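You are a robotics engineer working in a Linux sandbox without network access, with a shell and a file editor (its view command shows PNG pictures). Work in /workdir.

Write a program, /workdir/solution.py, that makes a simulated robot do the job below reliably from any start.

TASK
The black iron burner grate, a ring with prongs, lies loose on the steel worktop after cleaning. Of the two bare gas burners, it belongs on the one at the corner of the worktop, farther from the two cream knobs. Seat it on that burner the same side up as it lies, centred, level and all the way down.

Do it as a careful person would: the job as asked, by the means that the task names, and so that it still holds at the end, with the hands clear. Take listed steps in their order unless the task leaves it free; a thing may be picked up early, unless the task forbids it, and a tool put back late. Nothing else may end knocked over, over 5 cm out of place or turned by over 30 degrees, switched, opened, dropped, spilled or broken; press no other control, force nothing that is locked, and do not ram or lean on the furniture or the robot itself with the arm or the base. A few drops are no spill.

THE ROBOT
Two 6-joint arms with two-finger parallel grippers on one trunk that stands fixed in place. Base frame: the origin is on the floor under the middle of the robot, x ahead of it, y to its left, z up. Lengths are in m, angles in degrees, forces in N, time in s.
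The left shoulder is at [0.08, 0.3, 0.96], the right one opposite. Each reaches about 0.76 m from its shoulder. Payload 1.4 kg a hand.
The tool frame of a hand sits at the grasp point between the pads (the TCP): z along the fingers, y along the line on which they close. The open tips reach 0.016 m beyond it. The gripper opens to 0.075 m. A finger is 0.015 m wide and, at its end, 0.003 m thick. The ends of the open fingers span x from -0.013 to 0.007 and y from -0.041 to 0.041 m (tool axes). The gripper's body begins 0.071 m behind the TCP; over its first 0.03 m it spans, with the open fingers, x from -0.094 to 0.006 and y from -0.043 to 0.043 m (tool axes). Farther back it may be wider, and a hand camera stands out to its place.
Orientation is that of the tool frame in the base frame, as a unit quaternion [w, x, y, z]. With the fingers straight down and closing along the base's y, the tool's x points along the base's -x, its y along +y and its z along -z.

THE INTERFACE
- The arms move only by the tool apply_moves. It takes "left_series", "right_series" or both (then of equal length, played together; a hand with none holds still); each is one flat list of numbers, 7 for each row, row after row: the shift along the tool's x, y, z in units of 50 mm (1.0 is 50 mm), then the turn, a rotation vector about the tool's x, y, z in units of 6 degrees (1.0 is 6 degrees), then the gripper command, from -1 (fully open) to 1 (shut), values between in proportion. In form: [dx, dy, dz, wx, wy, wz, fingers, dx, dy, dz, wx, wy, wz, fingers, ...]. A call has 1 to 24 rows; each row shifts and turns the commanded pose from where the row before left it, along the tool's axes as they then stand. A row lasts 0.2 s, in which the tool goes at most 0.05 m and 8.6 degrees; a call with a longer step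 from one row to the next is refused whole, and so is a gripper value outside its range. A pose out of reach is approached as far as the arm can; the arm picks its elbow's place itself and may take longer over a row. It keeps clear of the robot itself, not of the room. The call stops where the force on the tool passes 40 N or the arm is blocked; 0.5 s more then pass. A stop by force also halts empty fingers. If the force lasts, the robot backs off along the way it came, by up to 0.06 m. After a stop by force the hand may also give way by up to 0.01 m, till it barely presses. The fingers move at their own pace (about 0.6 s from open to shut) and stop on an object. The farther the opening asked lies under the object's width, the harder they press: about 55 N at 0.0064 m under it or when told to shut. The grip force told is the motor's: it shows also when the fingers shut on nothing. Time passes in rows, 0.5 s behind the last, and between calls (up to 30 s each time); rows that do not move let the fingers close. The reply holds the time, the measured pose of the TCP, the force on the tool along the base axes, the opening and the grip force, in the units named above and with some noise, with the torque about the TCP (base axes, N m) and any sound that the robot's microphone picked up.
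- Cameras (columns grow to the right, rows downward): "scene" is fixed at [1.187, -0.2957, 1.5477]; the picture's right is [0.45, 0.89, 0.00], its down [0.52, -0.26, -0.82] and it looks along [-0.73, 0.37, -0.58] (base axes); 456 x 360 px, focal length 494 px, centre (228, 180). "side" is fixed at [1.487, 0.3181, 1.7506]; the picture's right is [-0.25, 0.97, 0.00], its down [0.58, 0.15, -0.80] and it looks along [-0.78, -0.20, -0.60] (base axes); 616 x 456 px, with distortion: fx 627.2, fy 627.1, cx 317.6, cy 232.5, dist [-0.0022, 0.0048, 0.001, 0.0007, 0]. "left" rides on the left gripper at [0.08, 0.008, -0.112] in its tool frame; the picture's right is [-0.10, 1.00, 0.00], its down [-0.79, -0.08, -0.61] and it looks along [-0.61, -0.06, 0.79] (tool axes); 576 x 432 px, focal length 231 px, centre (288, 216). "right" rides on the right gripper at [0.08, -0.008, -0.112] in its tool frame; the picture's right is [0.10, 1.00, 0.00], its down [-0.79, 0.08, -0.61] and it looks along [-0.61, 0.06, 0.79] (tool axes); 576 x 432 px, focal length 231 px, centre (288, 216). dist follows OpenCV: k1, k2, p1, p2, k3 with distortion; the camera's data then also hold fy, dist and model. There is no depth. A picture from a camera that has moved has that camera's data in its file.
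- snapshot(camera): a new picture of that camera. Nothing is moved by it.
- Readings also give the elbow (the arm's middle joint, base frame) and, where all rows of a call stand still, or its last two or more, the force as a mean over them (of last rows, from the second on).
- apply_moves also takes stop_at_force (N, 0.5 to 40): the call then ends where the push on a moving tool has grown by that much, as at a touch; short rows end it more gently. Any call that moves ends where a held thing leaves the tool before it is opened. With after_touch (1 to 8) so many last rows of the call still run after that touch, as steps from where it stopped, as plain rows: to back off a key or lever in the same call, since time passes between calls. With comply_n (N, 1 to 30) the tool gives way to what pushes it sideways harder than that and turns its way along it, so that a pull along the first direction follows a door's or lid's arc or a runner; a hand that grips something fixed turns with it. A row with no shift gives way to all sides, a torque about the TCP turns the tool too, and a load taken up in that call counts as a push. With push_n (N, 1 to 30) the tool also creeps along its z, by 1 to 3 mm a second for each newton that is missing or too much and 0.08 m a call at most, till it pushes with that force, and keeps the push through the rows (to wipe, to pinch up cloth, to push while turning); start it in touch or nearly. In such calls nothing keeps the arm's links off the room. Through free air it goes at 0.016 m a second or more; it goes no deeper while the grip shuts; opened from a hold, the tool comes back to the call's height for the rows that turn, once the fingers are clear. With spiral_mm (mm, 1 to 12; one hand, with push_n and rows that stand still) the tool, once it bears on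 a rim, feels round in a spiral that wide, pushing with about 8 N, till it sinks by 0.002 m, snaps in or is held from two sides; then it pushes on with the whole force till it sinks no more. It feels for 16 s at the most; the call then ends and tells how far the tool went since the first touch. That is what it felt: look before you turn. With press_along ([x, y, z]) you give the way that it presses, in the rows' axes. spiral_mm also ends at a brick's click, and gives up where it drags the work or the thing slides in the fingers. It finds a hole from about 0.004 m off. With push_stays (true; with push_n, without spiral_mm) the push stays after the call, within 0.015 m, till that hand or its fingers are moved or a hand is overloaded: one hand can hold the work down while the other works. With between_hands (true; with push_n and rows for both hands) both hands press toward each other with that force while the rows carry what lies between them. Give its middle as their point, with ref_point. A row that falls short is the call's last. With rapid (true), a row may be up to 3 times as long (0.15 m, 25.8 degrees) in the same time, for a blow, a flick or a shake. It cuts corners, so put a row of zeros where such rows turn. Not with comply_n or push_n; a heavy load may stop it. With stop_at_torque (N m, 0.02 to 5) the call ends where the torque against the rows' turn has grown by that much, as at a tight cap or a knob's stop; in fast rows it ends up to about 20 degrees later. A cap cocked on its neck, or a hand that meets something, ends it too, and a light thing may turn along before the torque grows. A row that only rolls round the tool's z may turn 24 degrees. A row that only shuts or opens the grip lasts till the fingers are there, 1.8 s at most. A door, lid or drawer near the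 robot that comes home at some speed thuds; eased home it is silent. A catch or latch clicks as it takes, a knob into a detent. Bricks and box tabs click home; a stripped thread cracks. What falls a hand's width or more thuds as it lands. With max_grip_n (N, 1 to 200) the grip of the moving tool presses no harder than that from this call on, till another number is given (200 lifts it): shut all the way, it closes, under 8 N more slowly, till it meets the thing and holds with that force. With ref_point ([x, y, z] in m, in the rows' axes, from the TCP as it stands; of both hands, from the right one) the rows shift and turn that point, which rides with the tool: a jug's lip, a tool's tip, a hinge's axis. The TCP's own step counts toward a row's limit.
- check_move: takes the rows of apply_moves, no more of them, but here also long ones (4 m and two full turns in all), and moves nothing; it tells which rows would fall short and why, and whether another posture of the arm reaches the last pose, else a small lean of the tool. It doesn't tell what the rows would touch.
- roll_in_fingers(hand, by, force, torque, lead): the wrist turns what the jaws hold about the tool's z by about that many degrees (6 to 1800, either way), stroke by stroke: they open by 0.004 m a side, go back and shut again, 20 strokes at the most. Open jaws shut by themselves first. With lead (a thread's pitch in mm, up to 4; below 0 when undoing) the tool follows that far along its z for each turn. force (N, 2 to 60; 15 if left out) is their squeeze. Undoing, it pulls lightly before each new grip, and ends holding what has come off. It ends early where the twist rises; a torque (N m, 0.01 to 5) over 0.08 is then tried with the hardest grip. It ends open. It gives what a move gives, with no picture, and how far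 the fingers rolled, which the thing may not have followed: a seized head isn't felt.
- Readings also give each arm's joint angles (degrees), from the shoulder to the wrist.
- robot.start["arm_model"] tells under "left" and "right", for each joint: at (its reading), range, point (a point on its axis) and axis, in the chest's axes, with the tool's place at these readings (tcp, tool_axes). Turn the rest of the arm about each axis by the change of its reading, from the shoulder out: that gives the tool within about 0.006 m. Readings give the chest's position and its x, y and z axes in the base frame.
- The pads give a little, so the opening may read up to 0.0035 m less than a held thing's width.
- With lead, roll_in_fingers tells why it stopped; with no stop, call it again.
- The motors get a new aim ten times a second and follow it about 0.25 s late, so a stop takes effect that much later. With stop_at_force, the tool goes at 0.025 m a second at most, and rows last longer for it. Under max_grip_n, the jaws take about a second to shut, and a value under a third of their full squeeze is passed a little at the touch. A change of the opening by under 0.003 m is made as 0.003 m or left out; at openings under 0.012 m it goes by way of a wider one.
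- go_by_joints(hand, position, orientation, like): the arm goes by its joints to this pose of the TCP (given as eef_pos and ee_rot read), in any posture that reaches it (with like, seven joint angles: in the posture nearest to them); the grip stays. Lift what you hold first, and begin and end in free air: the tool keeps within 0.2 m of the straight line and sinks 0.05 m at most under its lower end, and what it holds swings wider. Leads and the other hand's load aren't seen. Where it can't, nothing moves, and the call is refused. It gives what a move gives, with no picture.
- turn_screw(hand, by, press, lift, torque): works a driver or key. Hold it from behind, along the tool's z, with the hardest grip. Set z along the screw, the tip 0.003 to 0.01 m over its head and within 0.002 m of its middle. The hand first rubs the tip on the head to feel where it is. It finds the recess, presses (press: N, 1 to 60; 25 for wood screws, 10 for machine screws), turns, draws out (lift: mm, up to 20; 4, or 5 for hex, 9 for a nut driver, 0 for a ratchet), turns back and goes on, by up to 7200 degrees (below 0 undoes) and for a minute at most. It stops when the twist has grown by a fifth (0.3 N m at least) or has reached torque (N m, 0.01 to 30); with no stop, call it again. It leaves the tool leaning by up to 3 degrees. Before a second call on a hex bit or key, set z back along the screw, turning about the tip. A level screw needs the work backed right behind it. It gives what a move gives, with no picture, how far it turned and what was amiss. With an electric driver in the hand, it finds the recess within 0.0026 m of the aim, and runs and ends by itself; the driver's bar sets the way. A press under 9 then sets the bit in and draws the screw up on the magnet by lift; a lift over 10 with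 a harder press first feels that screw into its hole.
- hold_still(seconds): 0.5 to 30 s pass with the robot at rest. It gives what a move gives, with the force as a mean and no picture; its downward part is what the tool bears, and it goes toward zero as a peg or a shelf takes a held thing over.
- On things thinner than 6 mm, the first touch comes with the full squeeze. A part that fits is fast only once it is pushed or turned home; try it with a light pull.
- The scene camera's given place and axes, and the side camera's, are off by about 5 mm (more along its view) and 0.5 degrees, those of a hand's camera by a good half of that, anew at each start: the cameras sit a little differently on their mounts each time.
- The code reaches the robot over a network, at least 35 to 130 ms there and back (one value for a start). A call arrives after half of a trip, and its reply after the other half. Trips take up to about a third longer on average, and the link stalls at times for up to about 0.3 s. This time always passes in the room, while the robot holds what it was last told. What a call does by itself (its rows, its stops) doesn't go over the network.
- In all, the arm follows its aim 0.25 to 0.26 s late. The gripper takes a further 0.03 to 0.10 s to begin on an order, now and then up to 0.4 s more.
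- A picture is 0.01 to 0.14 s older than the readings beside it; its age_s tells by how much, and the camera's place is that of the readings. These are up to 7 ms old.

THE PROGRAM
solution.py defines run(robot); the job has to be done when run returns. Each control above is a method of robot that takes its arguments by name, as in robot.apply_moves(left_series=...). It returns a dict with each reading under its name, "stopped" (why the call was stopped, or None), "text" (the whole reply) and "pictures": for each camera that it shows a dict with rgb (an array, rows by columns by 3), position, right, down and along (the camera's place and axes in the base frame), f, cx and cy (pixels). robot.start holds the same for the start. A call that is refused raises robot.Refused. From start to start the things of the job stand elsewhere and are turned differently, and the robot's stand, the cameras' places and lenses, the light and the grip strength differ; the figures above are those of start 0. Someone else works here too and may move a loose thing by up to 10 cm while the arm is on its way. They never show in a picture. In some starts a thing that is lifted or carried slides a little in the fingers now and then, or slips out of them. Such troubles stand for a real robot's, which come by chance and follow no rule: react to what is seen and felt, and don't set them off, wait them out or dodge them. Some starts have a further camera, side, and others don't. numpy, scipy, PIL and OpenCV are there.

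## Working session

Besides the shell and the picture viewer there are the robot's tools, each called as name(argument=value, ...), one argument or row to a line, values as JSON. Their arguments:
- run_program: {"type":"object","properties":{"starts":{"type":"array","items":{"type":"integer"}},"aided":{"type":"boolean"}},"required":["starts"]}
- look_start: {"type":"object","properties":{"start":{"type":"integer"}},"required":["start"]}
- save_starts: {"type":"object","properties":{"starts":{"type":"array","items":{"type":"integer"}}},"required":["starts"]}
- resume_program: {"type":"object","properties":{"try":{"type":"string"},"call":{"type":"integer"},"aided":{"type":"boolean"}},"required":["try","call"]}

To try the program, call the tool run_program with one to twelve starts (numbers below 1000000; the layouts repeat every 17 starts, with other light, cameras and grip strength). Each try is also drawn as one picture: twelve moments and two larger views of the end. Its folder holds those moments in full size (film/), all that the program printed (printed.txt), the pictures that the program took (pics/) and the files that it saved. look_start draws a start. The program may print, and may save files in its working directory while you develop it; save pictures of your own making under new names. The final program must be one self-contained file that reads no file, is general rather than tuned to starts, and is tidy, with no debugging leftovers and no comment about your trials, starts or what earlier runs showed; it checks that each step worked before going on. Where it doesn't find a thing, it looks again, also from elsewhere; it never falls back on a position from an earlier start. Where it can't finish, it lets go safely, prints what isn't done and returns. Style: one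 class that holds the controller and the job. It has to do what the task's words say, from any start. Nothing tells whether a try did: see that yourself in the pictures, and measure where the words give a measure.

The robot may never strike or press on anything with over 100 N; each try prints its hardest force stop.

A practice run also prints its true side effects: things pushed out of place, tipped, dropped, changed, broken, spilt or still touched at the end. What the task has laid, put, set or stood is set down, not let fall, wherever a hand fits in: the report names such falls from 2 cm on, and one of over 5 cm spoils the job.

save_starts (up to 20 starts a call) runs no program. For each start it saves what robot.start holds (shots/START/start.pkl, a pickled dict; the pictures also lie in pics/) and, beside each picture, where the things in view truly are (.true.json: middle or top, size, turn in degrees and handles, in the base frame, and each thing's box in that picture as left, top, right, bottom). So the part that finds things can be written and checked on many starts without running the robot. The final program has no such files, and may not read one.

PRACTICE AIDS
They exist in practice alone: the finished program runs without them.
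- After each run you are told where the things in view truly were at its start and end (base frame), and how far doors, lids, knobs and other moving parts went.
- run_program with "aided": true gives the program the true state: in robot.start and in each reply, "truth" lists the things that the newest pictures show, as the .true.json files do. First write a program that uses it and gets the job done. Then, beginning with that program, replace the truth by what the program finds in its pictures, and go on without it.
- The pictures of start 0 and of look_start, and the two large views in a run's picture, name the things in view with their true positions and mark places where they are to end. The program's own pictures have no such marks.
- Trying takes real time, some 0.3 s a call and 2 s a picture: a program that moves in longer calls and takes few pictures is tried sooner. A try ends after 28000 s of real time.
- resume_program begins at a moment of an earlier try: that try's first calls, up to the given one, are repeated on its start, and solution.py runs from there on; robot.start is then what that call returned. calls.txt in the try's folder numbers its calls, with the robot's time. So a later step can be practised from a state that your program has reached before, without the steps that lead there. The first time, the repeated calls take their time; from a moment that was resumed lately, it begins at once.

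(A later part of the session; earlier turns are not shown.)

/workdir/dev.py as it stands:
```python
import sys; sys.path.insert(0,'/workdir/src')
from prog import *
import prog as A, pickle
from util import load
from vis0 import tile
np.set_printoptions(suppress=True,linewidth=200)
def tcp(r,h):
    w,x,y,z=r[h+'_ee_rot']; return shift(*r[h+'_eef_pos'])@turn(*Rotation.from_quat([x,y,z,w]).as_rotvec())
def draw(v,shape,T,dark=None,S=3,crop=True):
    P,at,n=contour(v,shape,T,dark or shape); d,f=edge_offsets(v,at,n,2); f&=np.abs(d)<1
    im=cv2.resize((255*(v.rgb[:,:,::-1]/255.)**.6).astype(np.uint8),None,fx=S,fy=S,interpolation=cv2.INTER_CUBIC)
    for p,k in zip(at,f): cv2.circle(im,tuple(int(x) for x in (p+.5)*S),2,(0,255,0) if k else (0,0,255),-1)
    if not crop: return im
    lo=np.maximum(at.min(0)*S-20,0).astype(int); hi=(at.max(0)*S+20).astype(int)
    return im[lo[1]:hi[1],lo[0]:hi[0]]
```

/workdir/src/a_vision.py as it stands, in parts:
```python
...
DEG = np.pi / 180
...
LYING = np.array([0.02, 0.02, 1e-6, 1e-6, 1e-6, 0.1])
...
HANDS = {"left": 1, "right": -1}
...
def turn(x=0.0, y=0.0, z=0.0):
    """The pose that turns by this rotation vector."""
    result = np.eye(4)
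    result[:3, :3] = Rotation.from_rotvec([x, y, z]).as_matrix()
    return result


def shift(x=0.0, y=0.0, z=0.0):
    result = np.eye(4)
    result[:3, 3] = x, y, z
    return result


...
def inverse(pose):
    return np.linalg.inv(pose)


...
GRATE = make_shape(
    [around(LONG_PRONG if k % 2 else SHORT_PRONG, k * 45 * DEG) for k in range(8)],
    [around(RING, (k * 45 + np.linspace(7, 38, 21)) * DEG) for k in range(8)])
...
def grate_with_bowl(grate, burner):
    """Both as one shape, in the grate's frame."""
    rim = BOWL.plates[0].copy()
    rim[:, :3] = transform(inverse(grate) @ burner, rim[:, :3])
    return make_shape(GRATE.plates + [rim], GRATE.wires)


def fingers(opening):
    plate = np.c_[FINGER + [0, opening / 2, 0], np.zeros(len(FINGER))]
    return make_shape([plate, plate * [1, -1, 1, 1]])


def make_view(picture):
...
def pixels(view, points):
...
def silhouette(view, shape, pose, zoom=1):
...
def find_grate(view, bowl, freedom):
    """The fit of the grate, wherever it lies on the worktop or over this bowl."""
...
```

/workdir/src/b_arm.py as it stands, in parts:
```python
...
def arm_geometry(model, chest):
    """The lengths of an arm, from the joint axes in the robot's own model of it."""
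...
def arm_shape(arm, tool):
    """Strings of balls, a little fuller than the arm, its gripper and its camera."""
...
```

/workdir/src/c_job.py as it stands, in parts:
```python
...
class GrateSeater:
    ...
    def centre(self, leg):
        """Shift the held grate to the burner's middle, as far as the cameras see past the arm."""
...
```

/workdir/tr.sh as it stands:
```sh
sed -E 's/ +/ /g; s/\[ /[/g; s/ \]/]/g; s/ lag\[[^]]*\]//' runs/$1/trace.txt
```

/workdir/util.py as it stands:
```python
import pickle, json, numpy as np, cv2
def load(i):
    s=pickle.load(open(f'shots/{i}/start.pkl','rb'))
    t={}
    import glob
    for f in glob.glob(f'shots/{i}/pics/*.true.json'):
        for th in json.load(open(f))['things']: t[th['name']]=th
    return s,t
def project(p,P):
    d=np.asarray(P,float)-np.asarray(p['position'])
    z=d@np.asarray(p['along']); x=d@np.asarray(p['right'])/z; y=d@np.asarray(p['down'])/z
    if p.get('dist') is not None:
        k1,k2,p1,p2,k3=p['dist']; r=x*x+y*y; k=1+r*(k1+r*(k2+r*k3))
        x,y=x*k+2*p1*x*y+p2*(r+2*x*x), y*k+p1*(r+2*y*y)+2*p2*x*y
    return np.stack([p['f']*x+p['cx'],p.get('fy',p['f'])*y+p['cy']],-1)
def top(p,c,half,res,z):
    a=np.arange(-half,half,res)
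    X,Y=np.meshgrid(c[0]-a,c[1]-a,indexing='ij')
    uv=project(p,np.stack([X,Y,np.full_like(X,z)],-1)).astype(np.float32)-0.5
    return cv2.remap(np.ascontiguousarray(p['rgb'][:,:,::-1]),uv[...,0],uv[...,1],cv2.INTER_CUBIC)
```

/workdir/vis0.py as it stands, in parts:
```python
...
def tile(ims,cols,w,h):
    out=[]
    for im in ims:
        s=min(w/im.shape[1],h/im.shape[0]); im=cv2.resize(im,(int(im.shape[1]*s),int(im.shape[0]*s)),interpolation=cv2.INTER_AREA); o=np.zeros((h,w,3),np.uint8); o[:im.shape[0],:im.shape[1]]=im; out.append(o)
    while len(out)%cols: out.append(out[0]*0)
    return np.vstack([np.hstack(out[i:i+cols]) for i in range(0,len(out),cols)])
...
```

```bash
cd /workdir; for i in 1 2 6 8 12 14; do echo "--- $i"; bash tr.sh 008_start$i | grep -E "==|afar|>>" | sed -E "s/'//g" | cut -c1-130; done; bash tr.sh 008_start7 | grep -v clear_hands | head -32 | cut -c1-170
```

```text
--- 1
 afar [-33.5 -312.5] yaw-30 [[-35.7 -313.] sh0.92 n883, [-20.3 -319.5] sh0.98 n773] true[-34. -314.] t0
== right tilt30 az-30 at[0.547 -0.292 0.926] turn21 to[-0.045 -0.15] 
 afar [-40.8 -153.1] yaw-8 [[-40.5 -152.] sh0.93 n619, [-41. -154.1] sh0.90 n689] true[-41. -154.] t0
== left tilt44 az-8 at[0.599 0.047 0.927] turn-0 to[-0. 0.] 
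 afar [-2.5 -0.8] yaw-9 [[-2.5 -0.8] sh0.98 n174, [-18.4 -13.3] sh0.51 n71] true[-3. 0.] t0
 afar [-2.7 1.1] yaw-9 [[-2.7 1.1] sh0.98 n176, [-18.9 -12.9] sh0.50 n65] true[-3. 2.] t0
 afar [-1. 2.3] yaw-9 [[-1. 2.2] sh0.96 n178, [-0.9 2.4] sh0.91 n60] true[-1. 3.] t0
 afar [-1.1 2.6] yaw-9 [[-1. 2.6] sh0.96 n180, [-1.3 2.9] sh0.93 n57] true[-1. 3.] t0
 afar [-2. 2.6] yaw-9 [[-2. 2.5] sh0.96 n197, [-2. 2.8] sh0.97 n143] true[-2. 3.] t0
>> Done: the grate was last seen 3 mm from the corner burners middle.
--- 2
 afar [-29.1 -213.1] yaw3 [[-17.3 -218.2] sh0.98 n773, [-30.8 -210.4] sh0.87 n680] true[-29. -213.] t0
== left tilt48 az3 at[0.589 -0.013 0.937] turn-0 to[0. 0.] 
>> A step failed: stopped in row 7 (left hand): the held thing left the tool; the commanded pose is now the measured one.
 afar [-32.6 -211.4] yaw3 [[-31.6 -211.3] sh0.98 n786, [-33.8 -211.4] sh0.87 n678] true[-33. -211.] t0
== left tilt48 az3 at[0.587 -0.011 0.937] turn-0 to[-0. -0.] 
 afar [-6.5 -1.9] yaw2 [[-20.6 11.2] sh0.52 n56, [-6.5 -1.9] sh0.93 n140] true[-7. -1.] t0
 afar [-1.8 -1.2] yaw2 [[-2.6 -0.] sh0.73 n44, [-1.6 -1.7] sh0.95 n126] true[-2. 0.] t0
 afar [-1.7 -0.8] yaw2 [[-1.9 -0.1] sh0.97 n194, [-1.6 -1.7] sh0.95 n145] true[-2. 0.] t0
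>> Done: the grate was last seen 2 mm from the corner burners middle.
--- 6
 afar [-1.5 -286.7] yaw-23 [[-2.6 -283.1] sh0.93 n751, [-2.5 -286.9] sh0.97 n781] true[-1. -286.] t0
== right tilt35 az-23 at[0.596 -0.261 0.933] turn14 to[-0.045 -0.15] 
>> A step failed: the grate isnt where it was seen.
 afar [-0.8 -384.6] yaw-24 [[-0.4 -384.9] sh0.93 n496, [-1.1 -384.4] sh0.96 n782] true[0. -384.] t0
== right tilt35 az-24 at[0.595 -0.358 0.933] turn15 to[-0.045 -0.15] 
 afar [-39.6 -153.7] yaw-9 [[-39.5 -153.9] sh0.85 n606, [-39.7 -153.6] sh0.97 n539] true[-40. -153.] t0
== left tilt44 az-9 at[0.602 0.052 0.934] turn-0 to[-0. -0.] 
 afar [-1.7 2.7] yaw-9 [[-1.7 2.9] sh0.93 n161, [-1.7 2.5] sh0.96 n155] true[-2. 4.] t0
 afar [-2.6 3.] yaw-8 [[-2.5 3.3] sh0.95 n162, [-2.8 2.7] sh0.94 n146] true[-3. 4.] t0
 afar [-2.6 1.2] yaw-8 [[-2.5 1.3] sh0.96 n161, [-2.6 1.] sh0.95 n148] true[-3. 3.] t0
 afar [-3.9 2.1] yaw-8 [[-3.7 2.4] sh0.96 n165, [-4.1 1.8] sh0.97 n148] true[-4. 4.] t0
 afar [-1.1 2.4] yaw-8 [[-0.9 2.8] sh0.95 n204, [-1.2 1.9] sh0.96 n195] true[-1. 4.] t0
>> Done: the grate was last seen 3 mm from the corner burners middle.
--- 8
 afar [-66.8 -234.9] yaw-11 [[-52.7 -247.4] sh0.98 n826, [-43.3 -250.3] sh0.97 n869] true[-67. -235.] t0
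== left tilt44 az-11 at[0.572 -0.031 0.929] turn-0 to[0. -0.] 
 afar [-6.2 0.] yaw-11 [[-23.8 2.] sh0.59 n47, [-6.2 0.] sh0.69 n54] true[-7. 0.] t0
 afar [-21.1 12.] yaw-3 [[-21.1 12.] sh0.51 n58, [-3. 2.2] sh0.68 n52] true[-4. 2.] t0
 afar [13.3 -2.9] yaw-10 [None, [13.3 -2.9] sh0.72 n52] true[15. -5.] t0
 afar [-12.6 4.8] yaw-6 [[-24.6 3.3] sh0.56 n45, [-12.6 4.8] sh0.57 n47] true[-3. -1.] t0
 afar [7.8 -3.1] yaw-9 [[7.9 -3.6] sh0.83 n203, [7.7 -2.5] sh0.90 n190] true[8. -4.] t0
== left tilt44 az-9 at[0.649 0.208 0.92] turn-0 to[-0. -0.] 
 afar [-9.5 -16.7] yaw-2 [[-24.1 2.2] sh0.59 n48, [-9.5 -16.7] sh0.53 n69] true[-2. -1.] t0
 afar [15.2 22.1] yaw-5 [[15.2 22.1] sh0.55 n76, [3.2 22.] sh0.72 n66] true[6. 17.] t0
 afar [-11.5 -0.5] yaw-9 [[-12.4 0.2] sh0.63 n52, [-10.7 -1.2] sh0.63 n51] true[-10. -2.] t0
 afar [-1.2 -2.1] yaw-10 [[-24.1 0.6] sh0.64 n48, [-1.2 -2.1] sh0.76 n61] true[-2. -2.] t0
 afar [-2.6 0.4] yaw-9 [[-2.5 -0.1] sh0.93 n181, [-2.7 0.9] sh0.96 n149] true[-3. 0.] t0
>> Done: the grate was last seen 3 mm from the corner burners middle.
--- 12
 afar [-56.7 -249.7] yaw32 [[-71.7 -264.7] sh0.98 n734, [-65.3 -249.4] sh0.93 n819] true[-57. -250.] t0
== left tilt44 az-58 at[0.492 -0.131 0.928] turn54 to[0. -0.] 
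>> A step failed: the grate isnt where it was seen.
 afar [-14.9 -279.5] yaw32 [[-14.5 -279.1] sh0.98 n743, [-15.3 -279.9] sh0.94 n816] true[-15. -280.] t0
== right tilt35 az32 at[0.563 -0.038 0.928] turn49 to[-0.045 -0.165] 
 afar [-44.3 -164.8] yaw-9 [[-44.3 -164.5] sh0.97 n644, [-44.4 -165.] sh0.94 n696] true[-44. -165.] t0
== left tilt40 az-9 at[0.597 0.091 0.928] turn-0 to[0. 0.] 
 afar [-115.5 149.1] yaw-45 [[1. -3.4] sh0.79 n146, [-115.5 149.1] sh0.84 n158] true[1. -5.] t0
 afar [1. -3.9] yaw-9 [[1.2 -3.1] sh0.84 n192, [0.6 -4.9] sh0.88 n137] true[1. -5.] t0
>> Done: the grate was last seen 4 mm from the corner burners middle.
--- 14
 afar [-3.6 -327.] yaw29 [[-9. -317.7] sh0.98 n798, [-6.6 -330.2] sh0.94 n770] true[-4. -327.] t0
== right tilt44 az29 at[0.623 -0.093 0.927] turn52 to[-0.045 -0.165] 
 afar [-47. -165.8] yaw-9 [[-55.1 -154.1] sh0.96 n698, [-46.1 -165.5] sh0.95 n565] true[-47. -165.] t0
== left tilt44 az-9 at[0.635 0.077 0.923] turn10 to[-0. 0.] 
>> A step failed: stopped in row 6 (left hand): the held thing left the tool; the commanded pose is now the measured one.
 afar [-40.5 -140.5] yaw-8 [[-41.1 -140.8] sh0.96 n628, [-39.8 -140.2] sh0.95 n506] true[-40. -140.] t0
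== left tilt48 az-8 at[0.639 0.102 0.923] turn0 to[0. 0.] 
 afar [-0.5 3.3] yaw-7 [[-0.3 4.1] sh0.92 n97, [-0.7 2.9] sh0.98 n160] true[0. 5.] t0
 afar [-0.9 2.1] yaw-7 [[-0.7 2.8] sh0.92 n98, [-1. 1.6] sh0.99 n157] true[-1. 4.] t0
 afar [-1. 1.8] yaw-7 [[-0.8 2.6] sh0.92 n114, [-1.1 1.4] sh0.98 n196] true[-1. 4.] t0
>> Done: the grate was last seen 2 mm from the corner burners middle.
 afar [-46. -278.2] yaw21 ['[-32.6 -284.7] sh0.99 n859', '[-46.6 -277.9] sh0.93 n787'] true[-47. -278.] t0
== right tilt40 az21 at[0.617 -0.213 0.937] turn-21 to[-0.045 -0.15] 
 13.9 take r n21 p[0.579 -0.23 1.036] e[-2.1 -2.9 2.7][0.2 -0.4 -0.5] m36 F5 w75.0 | [0.582, -0.121] y111.0 t0 [0.91, 0.933]
 sight fing0.85[-0.8 1.4 1.6] sh[0.26, 0.88, 0.88, 0.88, 0.88, 0.88] n492 doubt0.4 d[-11.9 6.2 -16.9][0.9 4.7 0.1]
 16.3 take r n 6 p[0.585 -0.22 0.956] e[-0.7 -3.3 7.3][-0.3 -0.6 -0.1] m55 F2 w75.0 | [0.582, -0.121] y111.0 t0 [0.91, 0.933]
 17.1 take r n 1 p[0.586 -0.216 0.948] e[0.7 0.7 -0.2][0. -0.2 0.2] m55 F2 w75.0 | [0.582, -0.121] y111.0 t0 [0.91, 0.933]
 sight fing0.81[-0.8 1.5 1.7] sh[0.83] n360 doubt0.3 d[6.1 -2.6 1.4][-0.2 0.1 -0.1]
 18.8 take r n 5 p[0.61 -0.209 0.916] e[-2.2 0.4 -1.8][0.4 0.4 0.4] m42 F13 w75.0 | [0.582, -0.121] y111.0 t0 [0.91, 0.933]
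 19.5 take r n 1 p[0.613 -0.209 0.916] e[0.2 0.5 -2.][0. 0.2 0.] m41 F9 w75.0 | [0.582, -0.121] y111.0 t0 [0.91, 0.933]
 20.3 take r n 1 p[0.615 -0.209 0.919] e[2.4 0.6 0.6][0. -0.3 -0.1] m40 F6 w75.0 | [0.582, -0.121] y111.0 t0 [0.91, 0.933]
 21.1 take r n 1 p[0.614 -0.209 0.918] e[1.6 0.8 -0.1][-0. -0.2 0.] m41 F3 w75.0 | [0.582, -0.121] y111.0 t0 [0.91, 0.933]
 sight fing0.86[-0.7 1.5 1.7] sh[0.53] n140 doubt0.7 d[-3.2 -2.3 3.3][-0.5 -0.3 -0.7]
 22.0 take r n 1 p[0.612 -0.21 0.916] e[3.5 2. -6.5][-0. -0. 0.5] m44 F9 w75.0 | [0.582, -0.121] y111.0 t0 [0.91, 0.933]
 22.8 take r n 1 p[0.608 -0.212 0.919] e[-0.7 -0.2 -3.][-0. 0.5 -0.2] m45 F12 w75.0 | [0.582, -0.121] y111.0 t0 [0.91, 0.933]
 23.6 take r n 1 p[0.607 -0.212 0.92] e[-1. 0.1 -1.8][-0. 0.5 -0.1] m45 F5 w75.0 | [0.582, -0.121] y111.0 t0 [0.91, 0.933]
 24.4 take r n 1 p[0.606 -0.212 0.923] e[-2. -0.5 0.3][-0.1 0.2 -0.3] m46 F3 w75.0 | [0.582, -0.121] y111.0 t0 [0.91, 0.933]
 sight fing0.82[-1.2 1.5 1.9] sh[0.56] n166 doubt0.7 d[4.6 0.1 -1.8][-0.2 -0.5 -2.1]
 25.7 take r n 2 p[0.608 -0.214 0.921] e[-1.8 -1.3 -0.2][-0.2 0.1 -0.1] m49 F5 w75.0 | [0.582, -0.121] y111.0 t0 [0.91, 0.933]
 26.4 take r n 1 p[0.608 -0.214 0.921] e[-1.6 -1. 0.1][0. 0. -0.] m49 F2 w75.0 | [0.582, -0.121] y111.0 t0 [0.91, 0.933]
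 sight fing0.81[-0.9 1.7 2.1] sh[0.65] n184 doubt0.5 d[3. 2.6 -1.][0.7 0.3 2.2]
>> A step failed: the fingers didn't get round the prong.
 27.8 set_grip r n 3 p[0.608 -0.214 0.922] e[-1.7 -1.1 0.5][0. 0. -0.] m49 F2 w75.0 | [0.582, -0.121] y111.0 t0 [0.91, 0.933]
 afar [-46. -278.2] yaw21 ['[-46.1 -278.3] sh0.98 n857', '[-45.9 -278.] sh0.93 n789'] true[-47. -278.] t0
== right tilt40 az21 at[0.617 -0.213 0.937] turn-21 to[-0.045 -0.15] 
 42.3 take r n21 p[0.581 -0.229 1.036] e[-0.4 -2.4 3.4][0.1 -0.2 -0.6] m33 F11 w75.0 | [0.582, -0.121] y111.0 t0 [0.91, 0.933]
 sight fing0.84[-0.9 1.1 2.1] sh[0.28, 0.88, 0.88, 0.88, 0.88, 0.88] n489 doubt0.4 d[-11.8 6.4 -16.9][0.8 4.6 0.]
 44.6 take r n 6 p[0.586 -0.22 0.956] e[0.6 -3.6 7.5][-0.1 -0.8 -0.2] m54 F2 w75.0 | [0.582, -0.121] y111.0 t0 [0.91, 0.933]
 45.4 take r n 1 p[0.586 -0.216 0.948] e[0.3 0.6 -1.2][-0.2 0. 0.2] m55 F6 w75.0 | [0.582, -0.121] y111.0 t0 [0.91, 0.933]
 sight fing0.81[-1. 1.7 1.4] sh[0.83] n359 doubt0.3 d[6.1 -2.8 1.4][-0.3 0.1 -0.1]
 47.1 take r n 5 p[0.608 -0.209 0.916] e[-4.3 0.8 -1.7][0.2 0.7 0.5] m43 F7 w75.0 | [0.582, -0.121] y111.0 t0 [0.91, 0.933]
 47.9 take r n 1 p[0.615 -0.209 0.916] e[2. 0.9 -2.2][0.2 0. -0.2] m41 F12 w75.0 | [0.582, -0.121] y111.0 t0 [0.91, 0.933]
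 48.6 take r n 1 p[0.615 -0.209 0.916] e[1.9 0.9 -1.9][-0.3 -0.2 -0.3] m41 F1 w75.0 | [0.582, -0.121] y111.0 t0 [0.91, 0.933]
```

```bash
cd /workdir; cat >> dev.py <<'E'
def events(run):
    """yields (kind, view, info) for every logged picture"""
    log=pickle.load(open(f'runs/{run}/log.pkl','rb')); s=log[0][2]; last=s
    arms={h:arm_geometry(s['arm_model'][h],s['chest position']) for h in HANDS}; pend=[]
    seat=[t for t in s.get('truth') or [] if 'seat' in t['name']]
    for k,a,o in log:
        if k=='apply_moves': last=o
        if k=='leg': leg=a
        if k=='snapshot': pend.append((a['camera'],o))
        t=[t for t in last.get('truth') or [] if t['name']=='burner grate']
        if k=='afar':
            for c,r in pend:
                if c in HANDS or a.get(c) is None: continue
                v=make_view(r['pictures'][c])
                for h in HANDS: v.hidden|=silhouette(v,arm_shape(arms[h],tcp(last,h)),np.eye(4))
                G=shift(*(np.array(t[0]['centre'])-seat[0]['top'])[:2])@shift(*a[c][:3,3])@turn(z=t[0]['yaw']*DEG) if t and seat else None
                yield 'afar',v,SimpleNamespace(cam=c,burner=a[c],true=G,held=min(last[h+'_grip_width'] for h in HANDS)<0.07,time=last['time'])
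            pend=[]
        if k=='sight':
            v=make_view(pend[-1][1]['pictures'][a]); T=o['tool']; v.hidden[int(v.centre[1]+0.3*v.focal[1]):]=1
            v.pose=T@o['mount']@inverse(T)@v.pose; v.hidden|=cv2.dilate(silhouette(v,fingers(o['opening']),T),np.ones((11,11),np.uint8)); pend=[]
            yield 'sight',v,SimpleNamespace(hand=a,leg=leg,time=last['time'],truth=t and t[0],**o)
E
python - <<'E'
from dev import *
S=[(v,i) for k,v,i in events('008_start7') if k=='sight']
ims=[draw(v,GRATE,i.pose,i.dark,2,False)[::-1,::-1] for v,i in (S[1],S[2])]
H=[(v,i) for k,v,i in events('008_start8') if k=='afar' and i.held][:2]+[(v,i) for k,v,i in events('008_start12') if k=='afar' and i.held][1:]+[(v,i) for k,v,i in events('008_start1') if k=='afar' and i.held][1:2]
o=[]
for v,i in H:
    g=find_grate(v,i.burner,LYING); im=draw(v,GRATE,g.pose,grate_with_bowl(g.pose,i.burner),4,False); c=(pixels(v,i.burner[None,:3,3])[0]*4).astype(int)
    o.append(im[max(0,c[1]-420):c[1]+420,max(0,c[0]-420):c[0]+420])
cv2.imwrite('my/a.png',np.vstack([tile(ims,2,860,645),tile(o,4,430,430)]))
E
```

```text
(no output)
```

View /workdir/my/a.png

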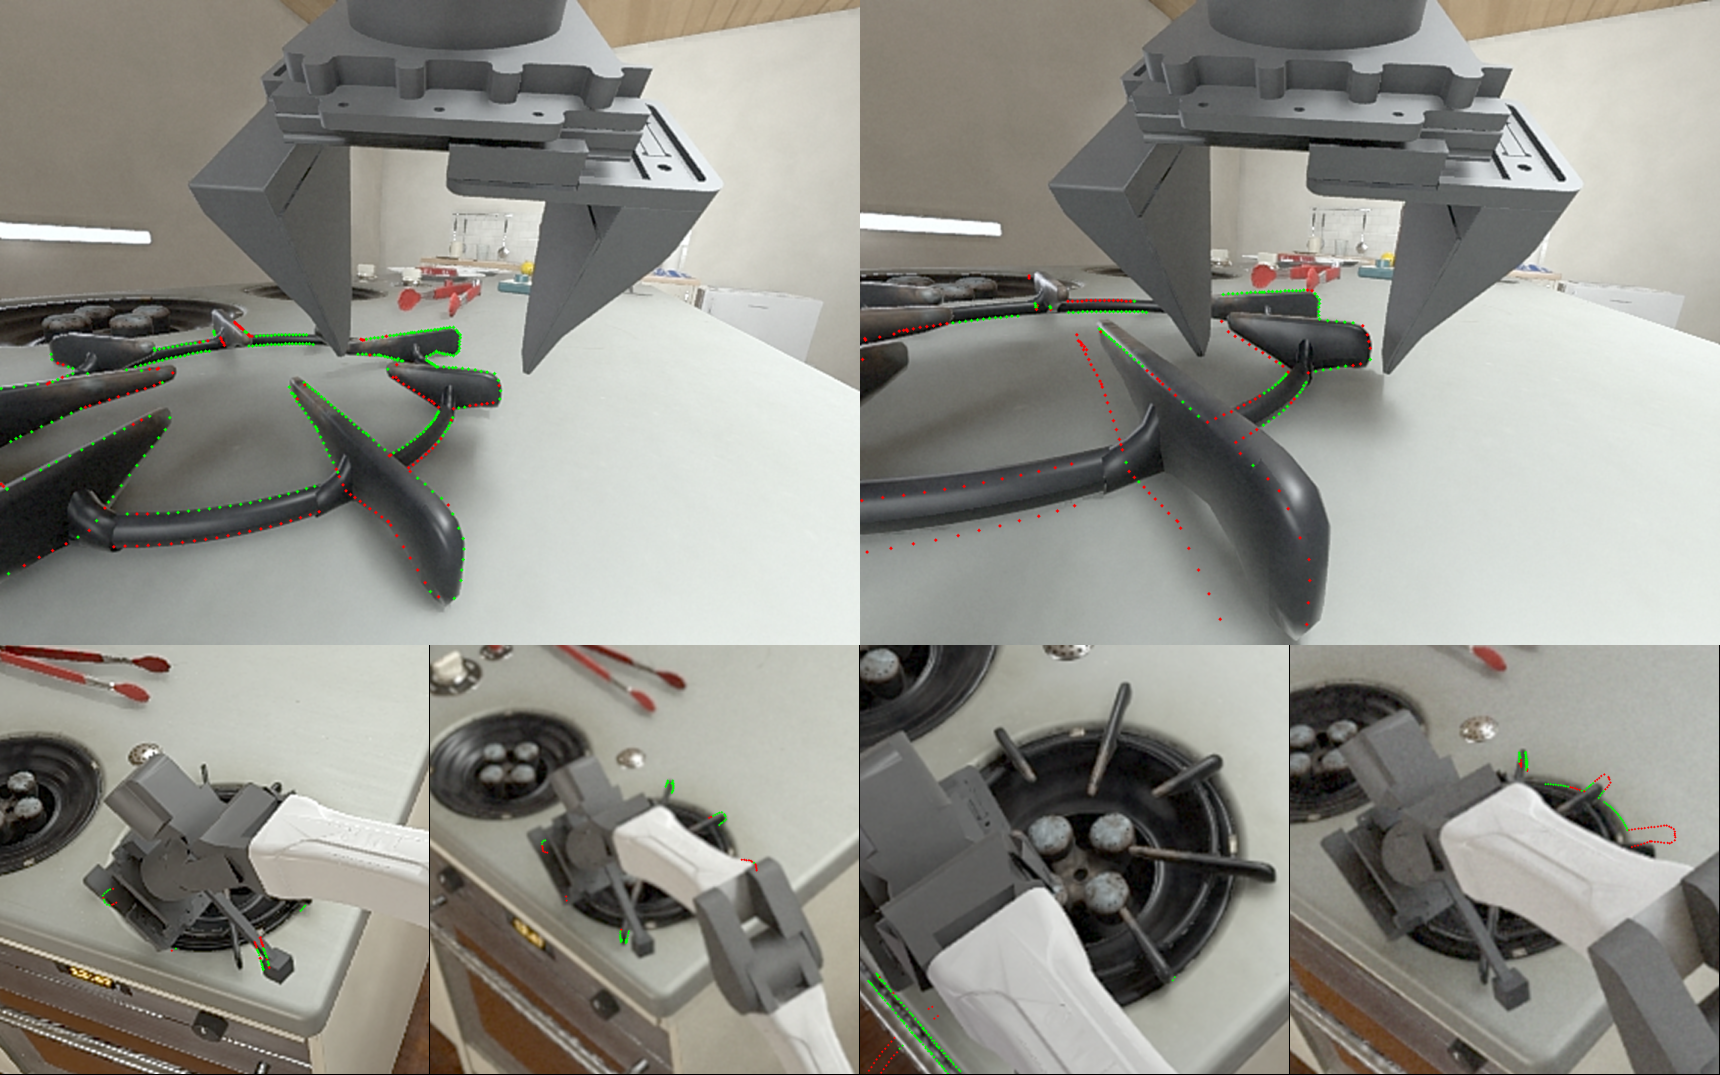

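```bash
cd /workdir && cat build.sh tr.sh && wc -l src/* && cat src/a_vision.py
```

```text
cd /workdir; cat src/a_vision.py src/b_arm.py src/c_job.py > prog.py
if [ "$1" = final ]; then cp prog.py solution.py; else cat prog.py src/z_debug.py "$@" > solution.py; fi
python -c "import solution"
sed -E 's/ +/ /g; s/\[ /[/g; s/ \]/]/g; s/ lag\[[^]]*\]//' runs/$1/trace.txt
  454 src/a_vision.py
  149 src/b_arm.py
  260 src/c_job.py
   68 src/z_debug.py
  931 total
"""Seat the loose burner grate on the burner at the corner of the worktop.

The grate and the burner are found by fitting their outlines to the pictures.
A prong that is pinched by its sides pivots under the grate's weight, so the
grate is lifted by a short prong clamped end to end. Where one arm cannot reach
both ends of the way, the grate is set down in between for the other one.
Lengths are in m and angles in radians; poses are 4 x 4 matrices.
"""
from types import SimpleNamespace

import cv2
import numpy as np
from scipy.ndimage import map_coordinates
from scipy.optimize import minimize
from scipy.spatial.transform import Rotation

DEG = np.pi / 180
CIRCLE = np.arange(0, 360, 5) * DEG
QUARTERS = np.arange(4) * 90 * DEG

# The grate, from its middle at the level of its feet. The corners of a prong
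# are (distance from the middle, height, radius of the rounded edge).
LONG_PRONG = np.array([
    [42.9, 19.9, 3.2], [96.0, 20.3, 3.3], [133.4, 20.1, 3.3], [138.1, 16.0, 3.3],
    [138.8, 5.0, 2.9], [135.8, 3.8, 3.2], [117.8, 9.9, 3.1], [94.0, 4.6, 3.5],
    [88.3, 7.2, 3.2], [69.0, 14.0, 2.5]]) / 1000
SHORT_PRONG = np.array([
    [66.5, 19.6, 3.0], [96.0, 20.0, 3.7], [115.0, 19.0, 4.0], [118.0, 11.3, 3.4],
    [93.2, 4.0, 2.9], [88.0, 7.3, 2.5]]) / 1000
RING = np.array([95.3, 4.9, 3.6]) / 1000

# The burner, from its middle at the level of the worktop.
BOWL_RIM = np.array([0.114, -0.004, 0.0])
CAPS = np.array([[31, -2, -2.4], [-1, 30, -2.4], [-33, -2, -2.4], [-1, -34, -2.4]]) / 1000

# The outline of a finger as its hand's camera sees it, in tool axes, with y
# counted outward from the pad.
FINGER = np.array([
    [-74.7, 0.0, -55.4], [-40.9, 1.3, -26.4], [-17.4, 0.0, 1.2], [-5.1, 0.0, 14.7],
    [3.5, 0.8, 17.2], [7.0, 1.6, 15.5], [6.6, 7.1, -12.7], [8.4, 21.4, -51.6]]) / 1000

# How far a fit may leave its first guess: shifts, then turns, in base axes.
FREE = np.array([0.02, 0.02, 0.02, 0.1, 0.1, 0.1])
LEVEL = np.array([0.02, 0.02, 0.02, 1e-6, 1e-6, 0.1])
LYING = np.array([0.02, 0.02, 1e-6, 1e-6, 1e-6, 0.1])
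UNTURNED = np.array([0.02, 0.02, 0.02, 1e-6, 1e-6, 1e-6])
WIDE_REACHES = 10, 8, 6, 4, 3, 2, 2

# The arms: the side of each, and the axis and stiffness (N m a radian) of each joint.
HANDS = {"left": 1, "right": -1}
JOINT_AXES = np.eye(3)[[2, 1, 1, 1, 0, 2]]
STIFFNESS = np.array([80, 80, 70, 11, 10, 10])
MOST_TRIM = np.repeat([0.025, 4 * DEG], 3)
ANY_ERROR = np.array([1, 1, 1, 0.05, 0.05, 0.05])
LEVEL_ERROR = np.array([1, 1, 0, 0, 0, 0.05])
OPEN, SHUT = -1.0, 1.0

# Where the fingers take a prong that lies along x, and what they then read.
GRIP_POINT, GRIP_WIDTHS = np.array([0.0925, 0.003, 0.0205]), (0.052, 0.061)
PULL_POINT, PULL_WIDTHS = np.array([0.115, 0.0, 0.021]), (0.003, 0.013)

WEIGHT = 7.3
LIFT = 0.018
TRAVEL_HEIGHT = 1.0
LOOKOUT_HEIGHT = 1.15
TOLERANCE = 0.004
ROUNDS = 12


# ---------------------------------------------------------------- geometry

def turn(x=0.0, y=0.0, z=0.0):
    """The pose that turns by this rotation vector."""
    result = np.eye(4)
    result[:3, :3] = Rotation.from_rotvec([x, y, z]).as_matrix()
    return result


def shift(x=0.0, y=0.0, z=0.0):
    result = np.eye(4)
    result[:3, 3] = x, y, z
    return result


def turn_about(point, vector):
    return shift(*point) @ turn(*vector) @ shift(*-point)


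def transform(pose, points):
    return points @ pose[..., :3, :3].swapaxes(-1, -2) + pose[..., None, :3, 3]


def inverse(pose):
    return np.linalg.inv(pose)


def length(vectors):
    return np.linalg.norm(vectors, axis=-1)


def unit(vectors):
    return vectors / (length(vectors)[..., None] + 1e-12)


def rotation_vector(pose):
    return Rotation.from_matrix(pose[:3, :3]).as_rotvec()


def difference(pose, other):
    """The shift and the turn, in base axes, that lead from other to pose."""
    return np.r_[(pose - other)[:3, 3], rotation_vector(pose @ inverse(other))]


def nudged(pose, step):
    """The pose after a shift and a turn about its own origin, in base axes."""
    return shift(*step[:3]) @ turn_about(pose[:3, 3], step[3:]) @ pose


def heading(pose):
    return np.arctan2(pose[1, 0], pose[0, 0])


def slant(pose):
    return np.arccos(min(pose[2, 2], 1.0))


def around(profile, angles):
    """Rows (radius, ...) as rows (x, y, ...) at these angles about the z axis."""
    profile = np.atleast_2d(profile)
    return np.vstack([np.c_[profile[:, :1] * [np.cos(a), np.sin(a)], profile[:, 1:]]
                      for a in np.atleast_1d(angles)])


# ---------------------------------------------------------------- outlines

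def make_shape(plates, wires=()):
    """A dark body of plates and wires, each given as rows (x, y, z, edge radius)."""
    beads, tangents = [], []
    for plate in plates:
        sides = unit(np.roll(plate, -1, 0)[:, :3] - plate[:, :3])
        beads.append(plate)
        tangents.append(unit(sides + np.roll(sides, 1, 0)))
    for line in [np.vstack([plate, plate[:1]]) for plate in plates] + list(wires):
        for a, b in zip(line, line[1:]):
            count = max(1, round(length((b - a)[:3]) / 0.003))
            beads.append(a + np.outer((np.arange(count) + 0.5) / count, b - a))
            tangents.append(np.tile(unit((b - a)[:3]), (count, 1)))
    beads = np.vstack(beads)
    return SimpleNamespace(points=beads[:, :3], radii=beads[:, 3], tangents=np.vstack(tangents),
                           plates=list(plates), wires=list(wires))


GRATE = make_shape(
    [around(LONG_PRONG if k % 2 else SHORT_PRONG, k * 45 * DEG) for k in range(8)],
    [around(RING, (k * 45 + np.linspace(7, 38, 21)) * DEG) for k in range(8)])
BOWL = make_shape([around(BOWL_RIM, np.arange(0, 360, 2) * DEG)])


def grate_with_bowl(grate, burner):
    """Both as one shape, in the grate's frame."""
    rim = BOWL.plates[0].copy()
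    rim[:, :3] = transform(inverse(grate) @ burner, rim[:, :3])
    return make_shape(GRATE.plates + [rim], GRATE.wires)


def fingers(opening):
    plate = np.c_[FINGER + [0, opening / 2, 0], np.zeros(len(FINGER))]
    return make_shape([plate, plate * [1, -1, 1, 1]])


def make_view(picture):
    rgb = np.asarray(picture["rgb"], np.float32)
    axes = np.array([picture[name] for name in ("right", "down", "along")]).T
    return SimpleNamespace(
        rgb=rgb, grey=cv2.GaussianBlur(rgb.mean(2), (0, 0), 0.6),
        hidden=np.zeros(rgb.shape[:2], np.uint8),
        pose=shift(*picture["position"]) @ turn(*rotation_vector(axes)),
        focal=np.array([picture["f"], picture.get("fy", picture["f"])]),
        centre=np.array([picture["cx"], picture["cy"]]) - 0.5, dist=picture.get("dist"))


def pixels(view, points):
    local = transform(inverse(view.pose), points)
    depth = np.maximum(local[..., 2], 0.005)
    x, y = local[..., 0] / depth, local[..., 1] / depth
    if view.dist is not None:
        k1, k2, p1, p2, k3 = view.dist
        r = np.minimum(x * x + y * y, 2.0)
        x, y = (x * k + 2 * p1 * x * y + p2 * (r + 2 * x * x),
                y * k + p1 * (r + 2 * y * y) + 2 * p2 * x * y)
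    return np.clip(np.stack([x, y], -1) * view.focal + view.centre, -3e4, 3e4)


def sample(image, at):
    return map_coordinates(image, [at[..., 1], at[..., 0]], order=1, mode="nearest")


def masked(mask, at, zoom=1):
    """Which of these pixels lie in the mask or outside the picture."""
    at = (at + 0.5) * zoom - 0.5
    return map_coordinates(mask, [at[..., 1], at[..., 0]], order=0, cval=1) > 0


def silhouette(view, shape, pose, zoom=1):
    def fixed_point(points):
        at = (pixels(view, transform(pose, points)) + 0.5) * zoom - 0.5
        return np.round(at * 8).astype(np.int32)

    mask = np.zeros(np.multiply(view.grey.shape, zoom), np.uint8)
    for plate in shape.plates:
        cv2.fillPoly(mask, [fixed_point(plate[:, :3])], 1, shift=3)
    depths = transform(inverse(view.pose) @ pose, shape.points)[:, 2]
    for at, radius, depth in zip(fixed_point(shape.points).tolist(), shape.radii, depths):
        if depth > 0.015 and radius > 0:
            cv2.circle(mask, at, int(radius / depth * view.focal[0] * zoom * 8), 1, -1, shift=3)
    return mask


def contour(view, shape, pose, dark):
    """Points on the shape's outline that stand free of the shape dark: their
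    places, their pixels and the outward normals in the picture."""
    beads = np.tile(transform(pose, shape.points), (2, 1))
    tangents = np.vstack([shape.tangents, -shape.tangents]) @ pose[:3, :3].T
    rays = beads - view.pose[:3, 3]
    outward = np.cross(tangents, unit(rays))
    points = beads + unit(outward) * np.tile(shape.radii, 2)[:, None]
    at = pixels(view, points)
    normals = unit(pixels(view, points + 1e-4 * tangents) - at)[:, ::-1] * [1, -1]
    body = silhouette(view, dark, pose, 3)
    seen = ((length(outward) > 0.25) & (rays @ view.pose[:3, 2] > 0.03) & ~masked(view.hidden, at)
            & ~masked(body, at + normals, 3) & ~masked(body, at + 2.5 * normals, 3))
    return points[seen], at[seen], normals[seen]


def edge_offsets(view, at, normals, reach):
    """How far along each normal the picture steps from dark to light, and where it does."""
    steps = np.arange(-reach - 1, reach + 1.01, 0.5)
    profile = sample(view.grey, at[:, None] + normals[:, None] * steps[:, None])
    steps = steps[2:-2]
    slope = profile[:, 3:-1] - profile[:, 1:-3]
    contrast = (profile[:, 4:] - profile[:, :-4]) / (profile[:, 4:] + 8)
    before, middle, after = slope[:, :-2], slope[:, 1:-1], slope[:, 2:]
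    peak = (middle > before) & (middle >= after) & (contrast[:, 1:-1] > 0.17)
    merit = peak * middle * np.exp(-0.5 * (steps[1:-1] / reach) ** 2)
    exact = steps[1:-1] + 0.25 * peak * (before - after) / np.minimum(before - 2 * middle + after, -1e-6)
    best = np.arange(len(at)), merit.argmax(1)
    return exact[best], merit[best] > 0


def fit(view, shape, guess, freedom, reaches, dark=None):
    """Pull a shape's outline onto the picture's edges, within ever shorter reaches (pixels).

    Gives the pose, the count and share of outline points that then lie on an
    edge, and the doubt that these leave about the place."""
    pose = guess
    for reach in reaches:
        points, at, normals = contour(view, shape, pose, dark or shape)
        if len(at) < 20:
            return SimpleNamespace(pose=guess, count=0, share=0.0, doubt=1.0)
        offsets, found = edge_offsets(view, at, normals, reach)
        pull = np.stack([((pixels(view, points + 1e-5 * axis) - at) * normals).sum(1) / 1e-5
                         for axis in np.eye(3)], 1)
        noise = np.hypot(1.0, 0.0007 * length(pull))
        jacobian = np.c_[pull, np.cross(points - pose[:3, 3], pull)] / noise[:, None]
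        offsets = offsets / noise
        prior = np.diag((reach / freedom) ** 2)
        step = np.zeros(6)
        for _ in range(5):
            weighted = jacobian.T * found / (1 + ((offsets - jacobian @ step) * 3 / reach) ** 2)
            information = weighted @ jacobian + prior
            step = np.linalg.solve(information, weighted @ offsets + prior @ difference(guess, pose))
        pose = nudged(pose, step)
    good = found & (np.abs(offsets - jacobian @ step) < 0.9)
    return SimpleNamespace(pose=pose, count=good.sum(), share=good.mean(),
                           doubt=np.sqrt(np.trace(inverse(information)[:3, :3])))


def likely_poses(view, shape, guess, pivot, count=5):
    """Poses near the guess at which the shape covers dark pixels and has light ones round it."""
    points, at, normals = contour(view, shape, guess, shape)
    if len(at) < 20:
        return []
    keep = np.linspace(0, len(at) - 1, 200).astype(int)
    across = normals[keep] @ view.pose[:3, :2].T
    probes = transform(inverse(guess), np.vstack([points[keep] - 0.003 * across,
                                                  points[keep] + 0.007 * across]))
    random, spread = np.random.default_rng(0), np.repeat([0.012, 3 * DEG], 3)
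    steps = random.normal(size=(count, 600, 6)) * spread
    for blur, scatter in (3, 0.4), (2.5, 0.25), (2, 0.15), (1.5, 0.08), (1, 0.0):
        moves = np.tile(np.eye(4), steps.shape[:2] + (1, 1))
        moves[..., :3, :3] = Rotation.from_rotvec(steps.reshape(-1, 6)[:, 3:]).as_matrix().reshape(count, -1, 3, 3)
        moves[..., :3, 3] = steps[..., :3] + pivot
        poses = moves @ shift(*-pivot) @ guess
        at = pixels(view, transform(poses, probes))
        inside, outside = np.split(sample(np.log(cv2.GaussianBlur(view.grey, (0, 0), blur) + 8), at), 2, -1)
        unseen = np.logical_or(*np.split(masked(view.hidden, at), 2, -1))
        order = np.argsort(-(np.clip(outside - inside, -0.5, 0.5) * ~unseen).sum(-1))
        best = np.take_along_axis(steps, order[:, :8, None], 1)
        steps = np.repeat(best, 25, 1) + random.normal(size=(count, 200, 6)) * spread * scatter
    return list(poses[np.arange(count), order[:, 0]])


# ---------------------------------------------------------------- searching

CELL = 0.003
AREA = np.stack(np.meshgrid(np.arange(0.2, 1.2, CELL), np.arange(-0.7, 0.7, CELL), [0.0],
                            indexing="ij"), -1)[:, :, 0]


def from_above(view, height):
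    """The log brightness of the level area at this height, and which of it is in view."""
    at = pixels(view, AREA + [0, 0, height])
    return np.log(sample(view.grey, at) + 8), ~masked(view.hidden, at)


def stencil_sums(values, seen, offsets):
    """For each cell, the sum of the seen values at these offsets from it, and their count."""
    cells = np.round(offsets / CELL).astype(int)
    half = np.abs(cells).max()
    kernel = np.zeros((2 * half + 1, 2 * half + 1), np.float32)
    np.add.at(kernel, tuple((cells + half).T), 1)
    return np.array([cv2.filter2D(np.float32(layer), -1, kernel, borderType=cv2.BORDER_CONSTANT)
                     for layer in (values * seen, seen)])


def peaks(scores, count, apart):
    """The best places in a stack of score maps, as (layer, x, y)."""
    for _ in range(count):
        layer, row, column = np.unravel_index(scores.argmax(), scores.shape)
        yield layer, AREA[row, column, 0], AREA[row, column, 1]
        scores = np.where(length(AREA - AREA[row, column]) < apart, -np.inf, scores)


def find_bowls(view, freedom):
    """The poses of the black, round drip bowls; their size tells their rough height."""
    heights = np.arange(0.76, 1.03, 0.025)
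    scores = []
    for height in heights:
        light, seen = from_above(view, height)
        inside, inside_count = stencil_sums(light, seen, around([[0.07], [0.09], [0.105]], CIRCLE))
        outside, outside_count = stencil_sums(light, seen, around([[0.124], [0.134]], CIRCLE))
        contrast = outside / (outside_count + 0.01) - inside / (inside_count + 0.01)
        scores.append(contrast * (inside_count > 1.2 * len(CIRCLE)) * (outside_count > 0.8 * len(CIRCLE)))
    bowls = []
    for layer, x, y in peaks(np.array(scores), 5, 0.1):
        bowl = fit(view, BOWL, shift(x, y, heights[layer]), freedom, (8, 6, 6, 4, 3, 2, 2))
        if (bowl.share > 0.6 and bowl.count > 110
                and all(length((bowl.pose - other)[:2, 3]) > 0.15 for other in bowls)):
            bowls.append(bowl.pose)
    return bowls


def floor_beyond(view, bowl, other):
    """The share of a strip past a bowl, away from the other one, that is seen not to be steel."""
    away = (bowl - other)[:2, 3]
    frame = shift(*bowl[:3, 3]) @ turn(z=np.arctan2(away[1], away[0]))

    def colours(points):
        at = pixels(view, transform(frame, points))
        at = at[~masked(view.hidden, at)]
        return np.log(np.stack([sample(view.rgb[..., k], at) for k in range(3)], -1) + 8)

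    steel = np.median(colours(around([0.133, 0], CIRCLE)), 0)
    strip = np.mgrid[0.2:0.7:0.02, -0.1:0.1:0.02, 0:1].reshape(3, -1).T
    return (np.ptp(colours(strip) - steel, axis=1) > 0.4).sum() / len(strip)


def find_corner_bowl(view, freedom):
    """The bowl past which the worktop ends; where that is out of view, the one next to the robot."""
    bowls = find_bowls(view, freedom)[:2]

    def merit(bowl):
        floor = sum(floor_beyond(view, bowl, other) for other in bowls if other is not bowl)
        return floor - 0.5 * length(bowl[:2, 3])

    bowl = max(bowls, key=merit, default=None)
    return None if bowl is None or length(bowl[:2, 3]) > 0.82 else bowl


def find_burner(view, bowl, height):
    """The exact pose of a bowl's burner, from its four pale caps, at this height of the worktop."""
    def discs(*radii):
        return (CAPS[:, None] + around([[r, 0] for r in radii], CIRCLE[::3])).reshape(-1, 3)

    def pose_at(step):
        return nudged(guess, np.array([step[0] / 1000, step[1] / 1000, 0, 0, 0, step[2] * DEG]))

    def dullness(step):
        gaps, caps = (np.sqrt(sample(view.grey, pixels(view, transform(pose_at(step), points)))).mean()
                      for points in probes)
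        return gaps - caps

    ray = (bowl - view.pose)[:3, 3]
    guess = shift(*bowl[:3, 3] + ray * (height - bowl[2, 3]) / ray[2])
    probes = discs(0.019, 0.021), discs(0.004, 0.008, 0.012)
    start = min(np.mgrid[-4:5:4, -4:5:4, -45:45:15].reshape(3, -1).T, key=dullness)
    simplex = start + np.vstack([np.zeros(3), 2 * np.eye(3)])
    best = minimize(dullness, start, method="Nelder-Mead", options={"initial_simplex": simplex})
    return pose_at(best.x) if best.fun < -1 and length(best.x[:2]) < 8 else None


def find_grate(view, bowl, freedom):
    """The fit of the grate, wherever it lies on the worktop or over this bowl."""
    layers = []
    for height in bowl[2, 3] + np.array([RING[1], 0.016]):
        light, seen = from_above(view, height)
        disc = cv2.getStructuringElement(cv2.MORPH_ELLIPSE, (17, 17))
        thin_and_dark = np.clip(cv2.morphologyEx(light, cv2.MORPH_BLACKHAT, disc) * 2 - 0.3, 0, 1)
        over_bowl = masked(silhouette(view, BOWL, bowl), pixels(view, AREA + [0, 0, height]))
        layers.append((thin_and_dark, seen & ~over_bowl))
    ring = stencil_sums(*layers[0], around(RING[:1], CIRCLE))
    turns = np.arange(0, 90, 3) * DEG
    scores = []
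    for angle in turns:
        prongs = np.vstack([around(np.arange(0.08, 0.119, 0.005)[:, None], angle + QUARTERS),
                            around(np.arange(0.065, 0.139, 0.004)[:, None], angle + QUARTERS + 45 * DEG)])
        gaps = around([[0.06], [0.075], [0.12], [0.135]], angle + (np.arange(8) + 0.5) * 45 * DEG)
        iron, iron_count = ring + stencil_sums(*layers[1], prongs)
        stray, stray_count = stencil_sums(*layers[1], gaps)
        scores.append(iron / (iron_count + 12) - stray / (stray_count + 1))
    scores = np.array(scores)
    on_bowl = np.where(length(AREA[..., :2] - bowl[:2, 3]) < 0.025, scores, -np.inf)
    fits = []
    for layer, x, y in {*peaks(scores, 4, 0.02), *peaks(on_bowl, 3, 0.008)}:
        guess = shift(x, y, bowl[2, 3]) @ turn(z=turns[layer])
        for reaches in (4, 3, 2), (3, 2, 2):
            grate = fit(view, GRATE, guess, freedom, reaches, grate_with_bowl(guess, bowl))
            guess = grate.pose
        fits.append(grate)
    return max((grate for grate in fits if grate.share > 0.5 and grate.count > 40),
               key=lambda grate: grate.count, default=None)


def find_both(view):
    """The fit of the grate and the pose of its burner in a fixed camera's view."""
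    bowl = find_corner_bowl(view, UNTURNED)
    grate = None if bowl is None else find_grate(view, bowl, LEVEL)
    return grate, grate and find_burner(view, bowl, grate.pose[2, 3])


def find_both_aslant(view):
    """The same in a hand's view, which is first turned until what it shows lies level."""
    def level(pose):
        correction = turn_about(view.pose[:3, 3], np.cross(pose[:3, 2], [0, 0, 1]))
        view.pose = correction @ view.pose
        return correction @ pose

    bowl = find_corner_bowl(view, FREE)
    grate = None if bowl is None else find_grate(view, level(bowl), FREE)
    if grate is None:
        return None, None
    level(grate.pose)
    return find_both(view)
```

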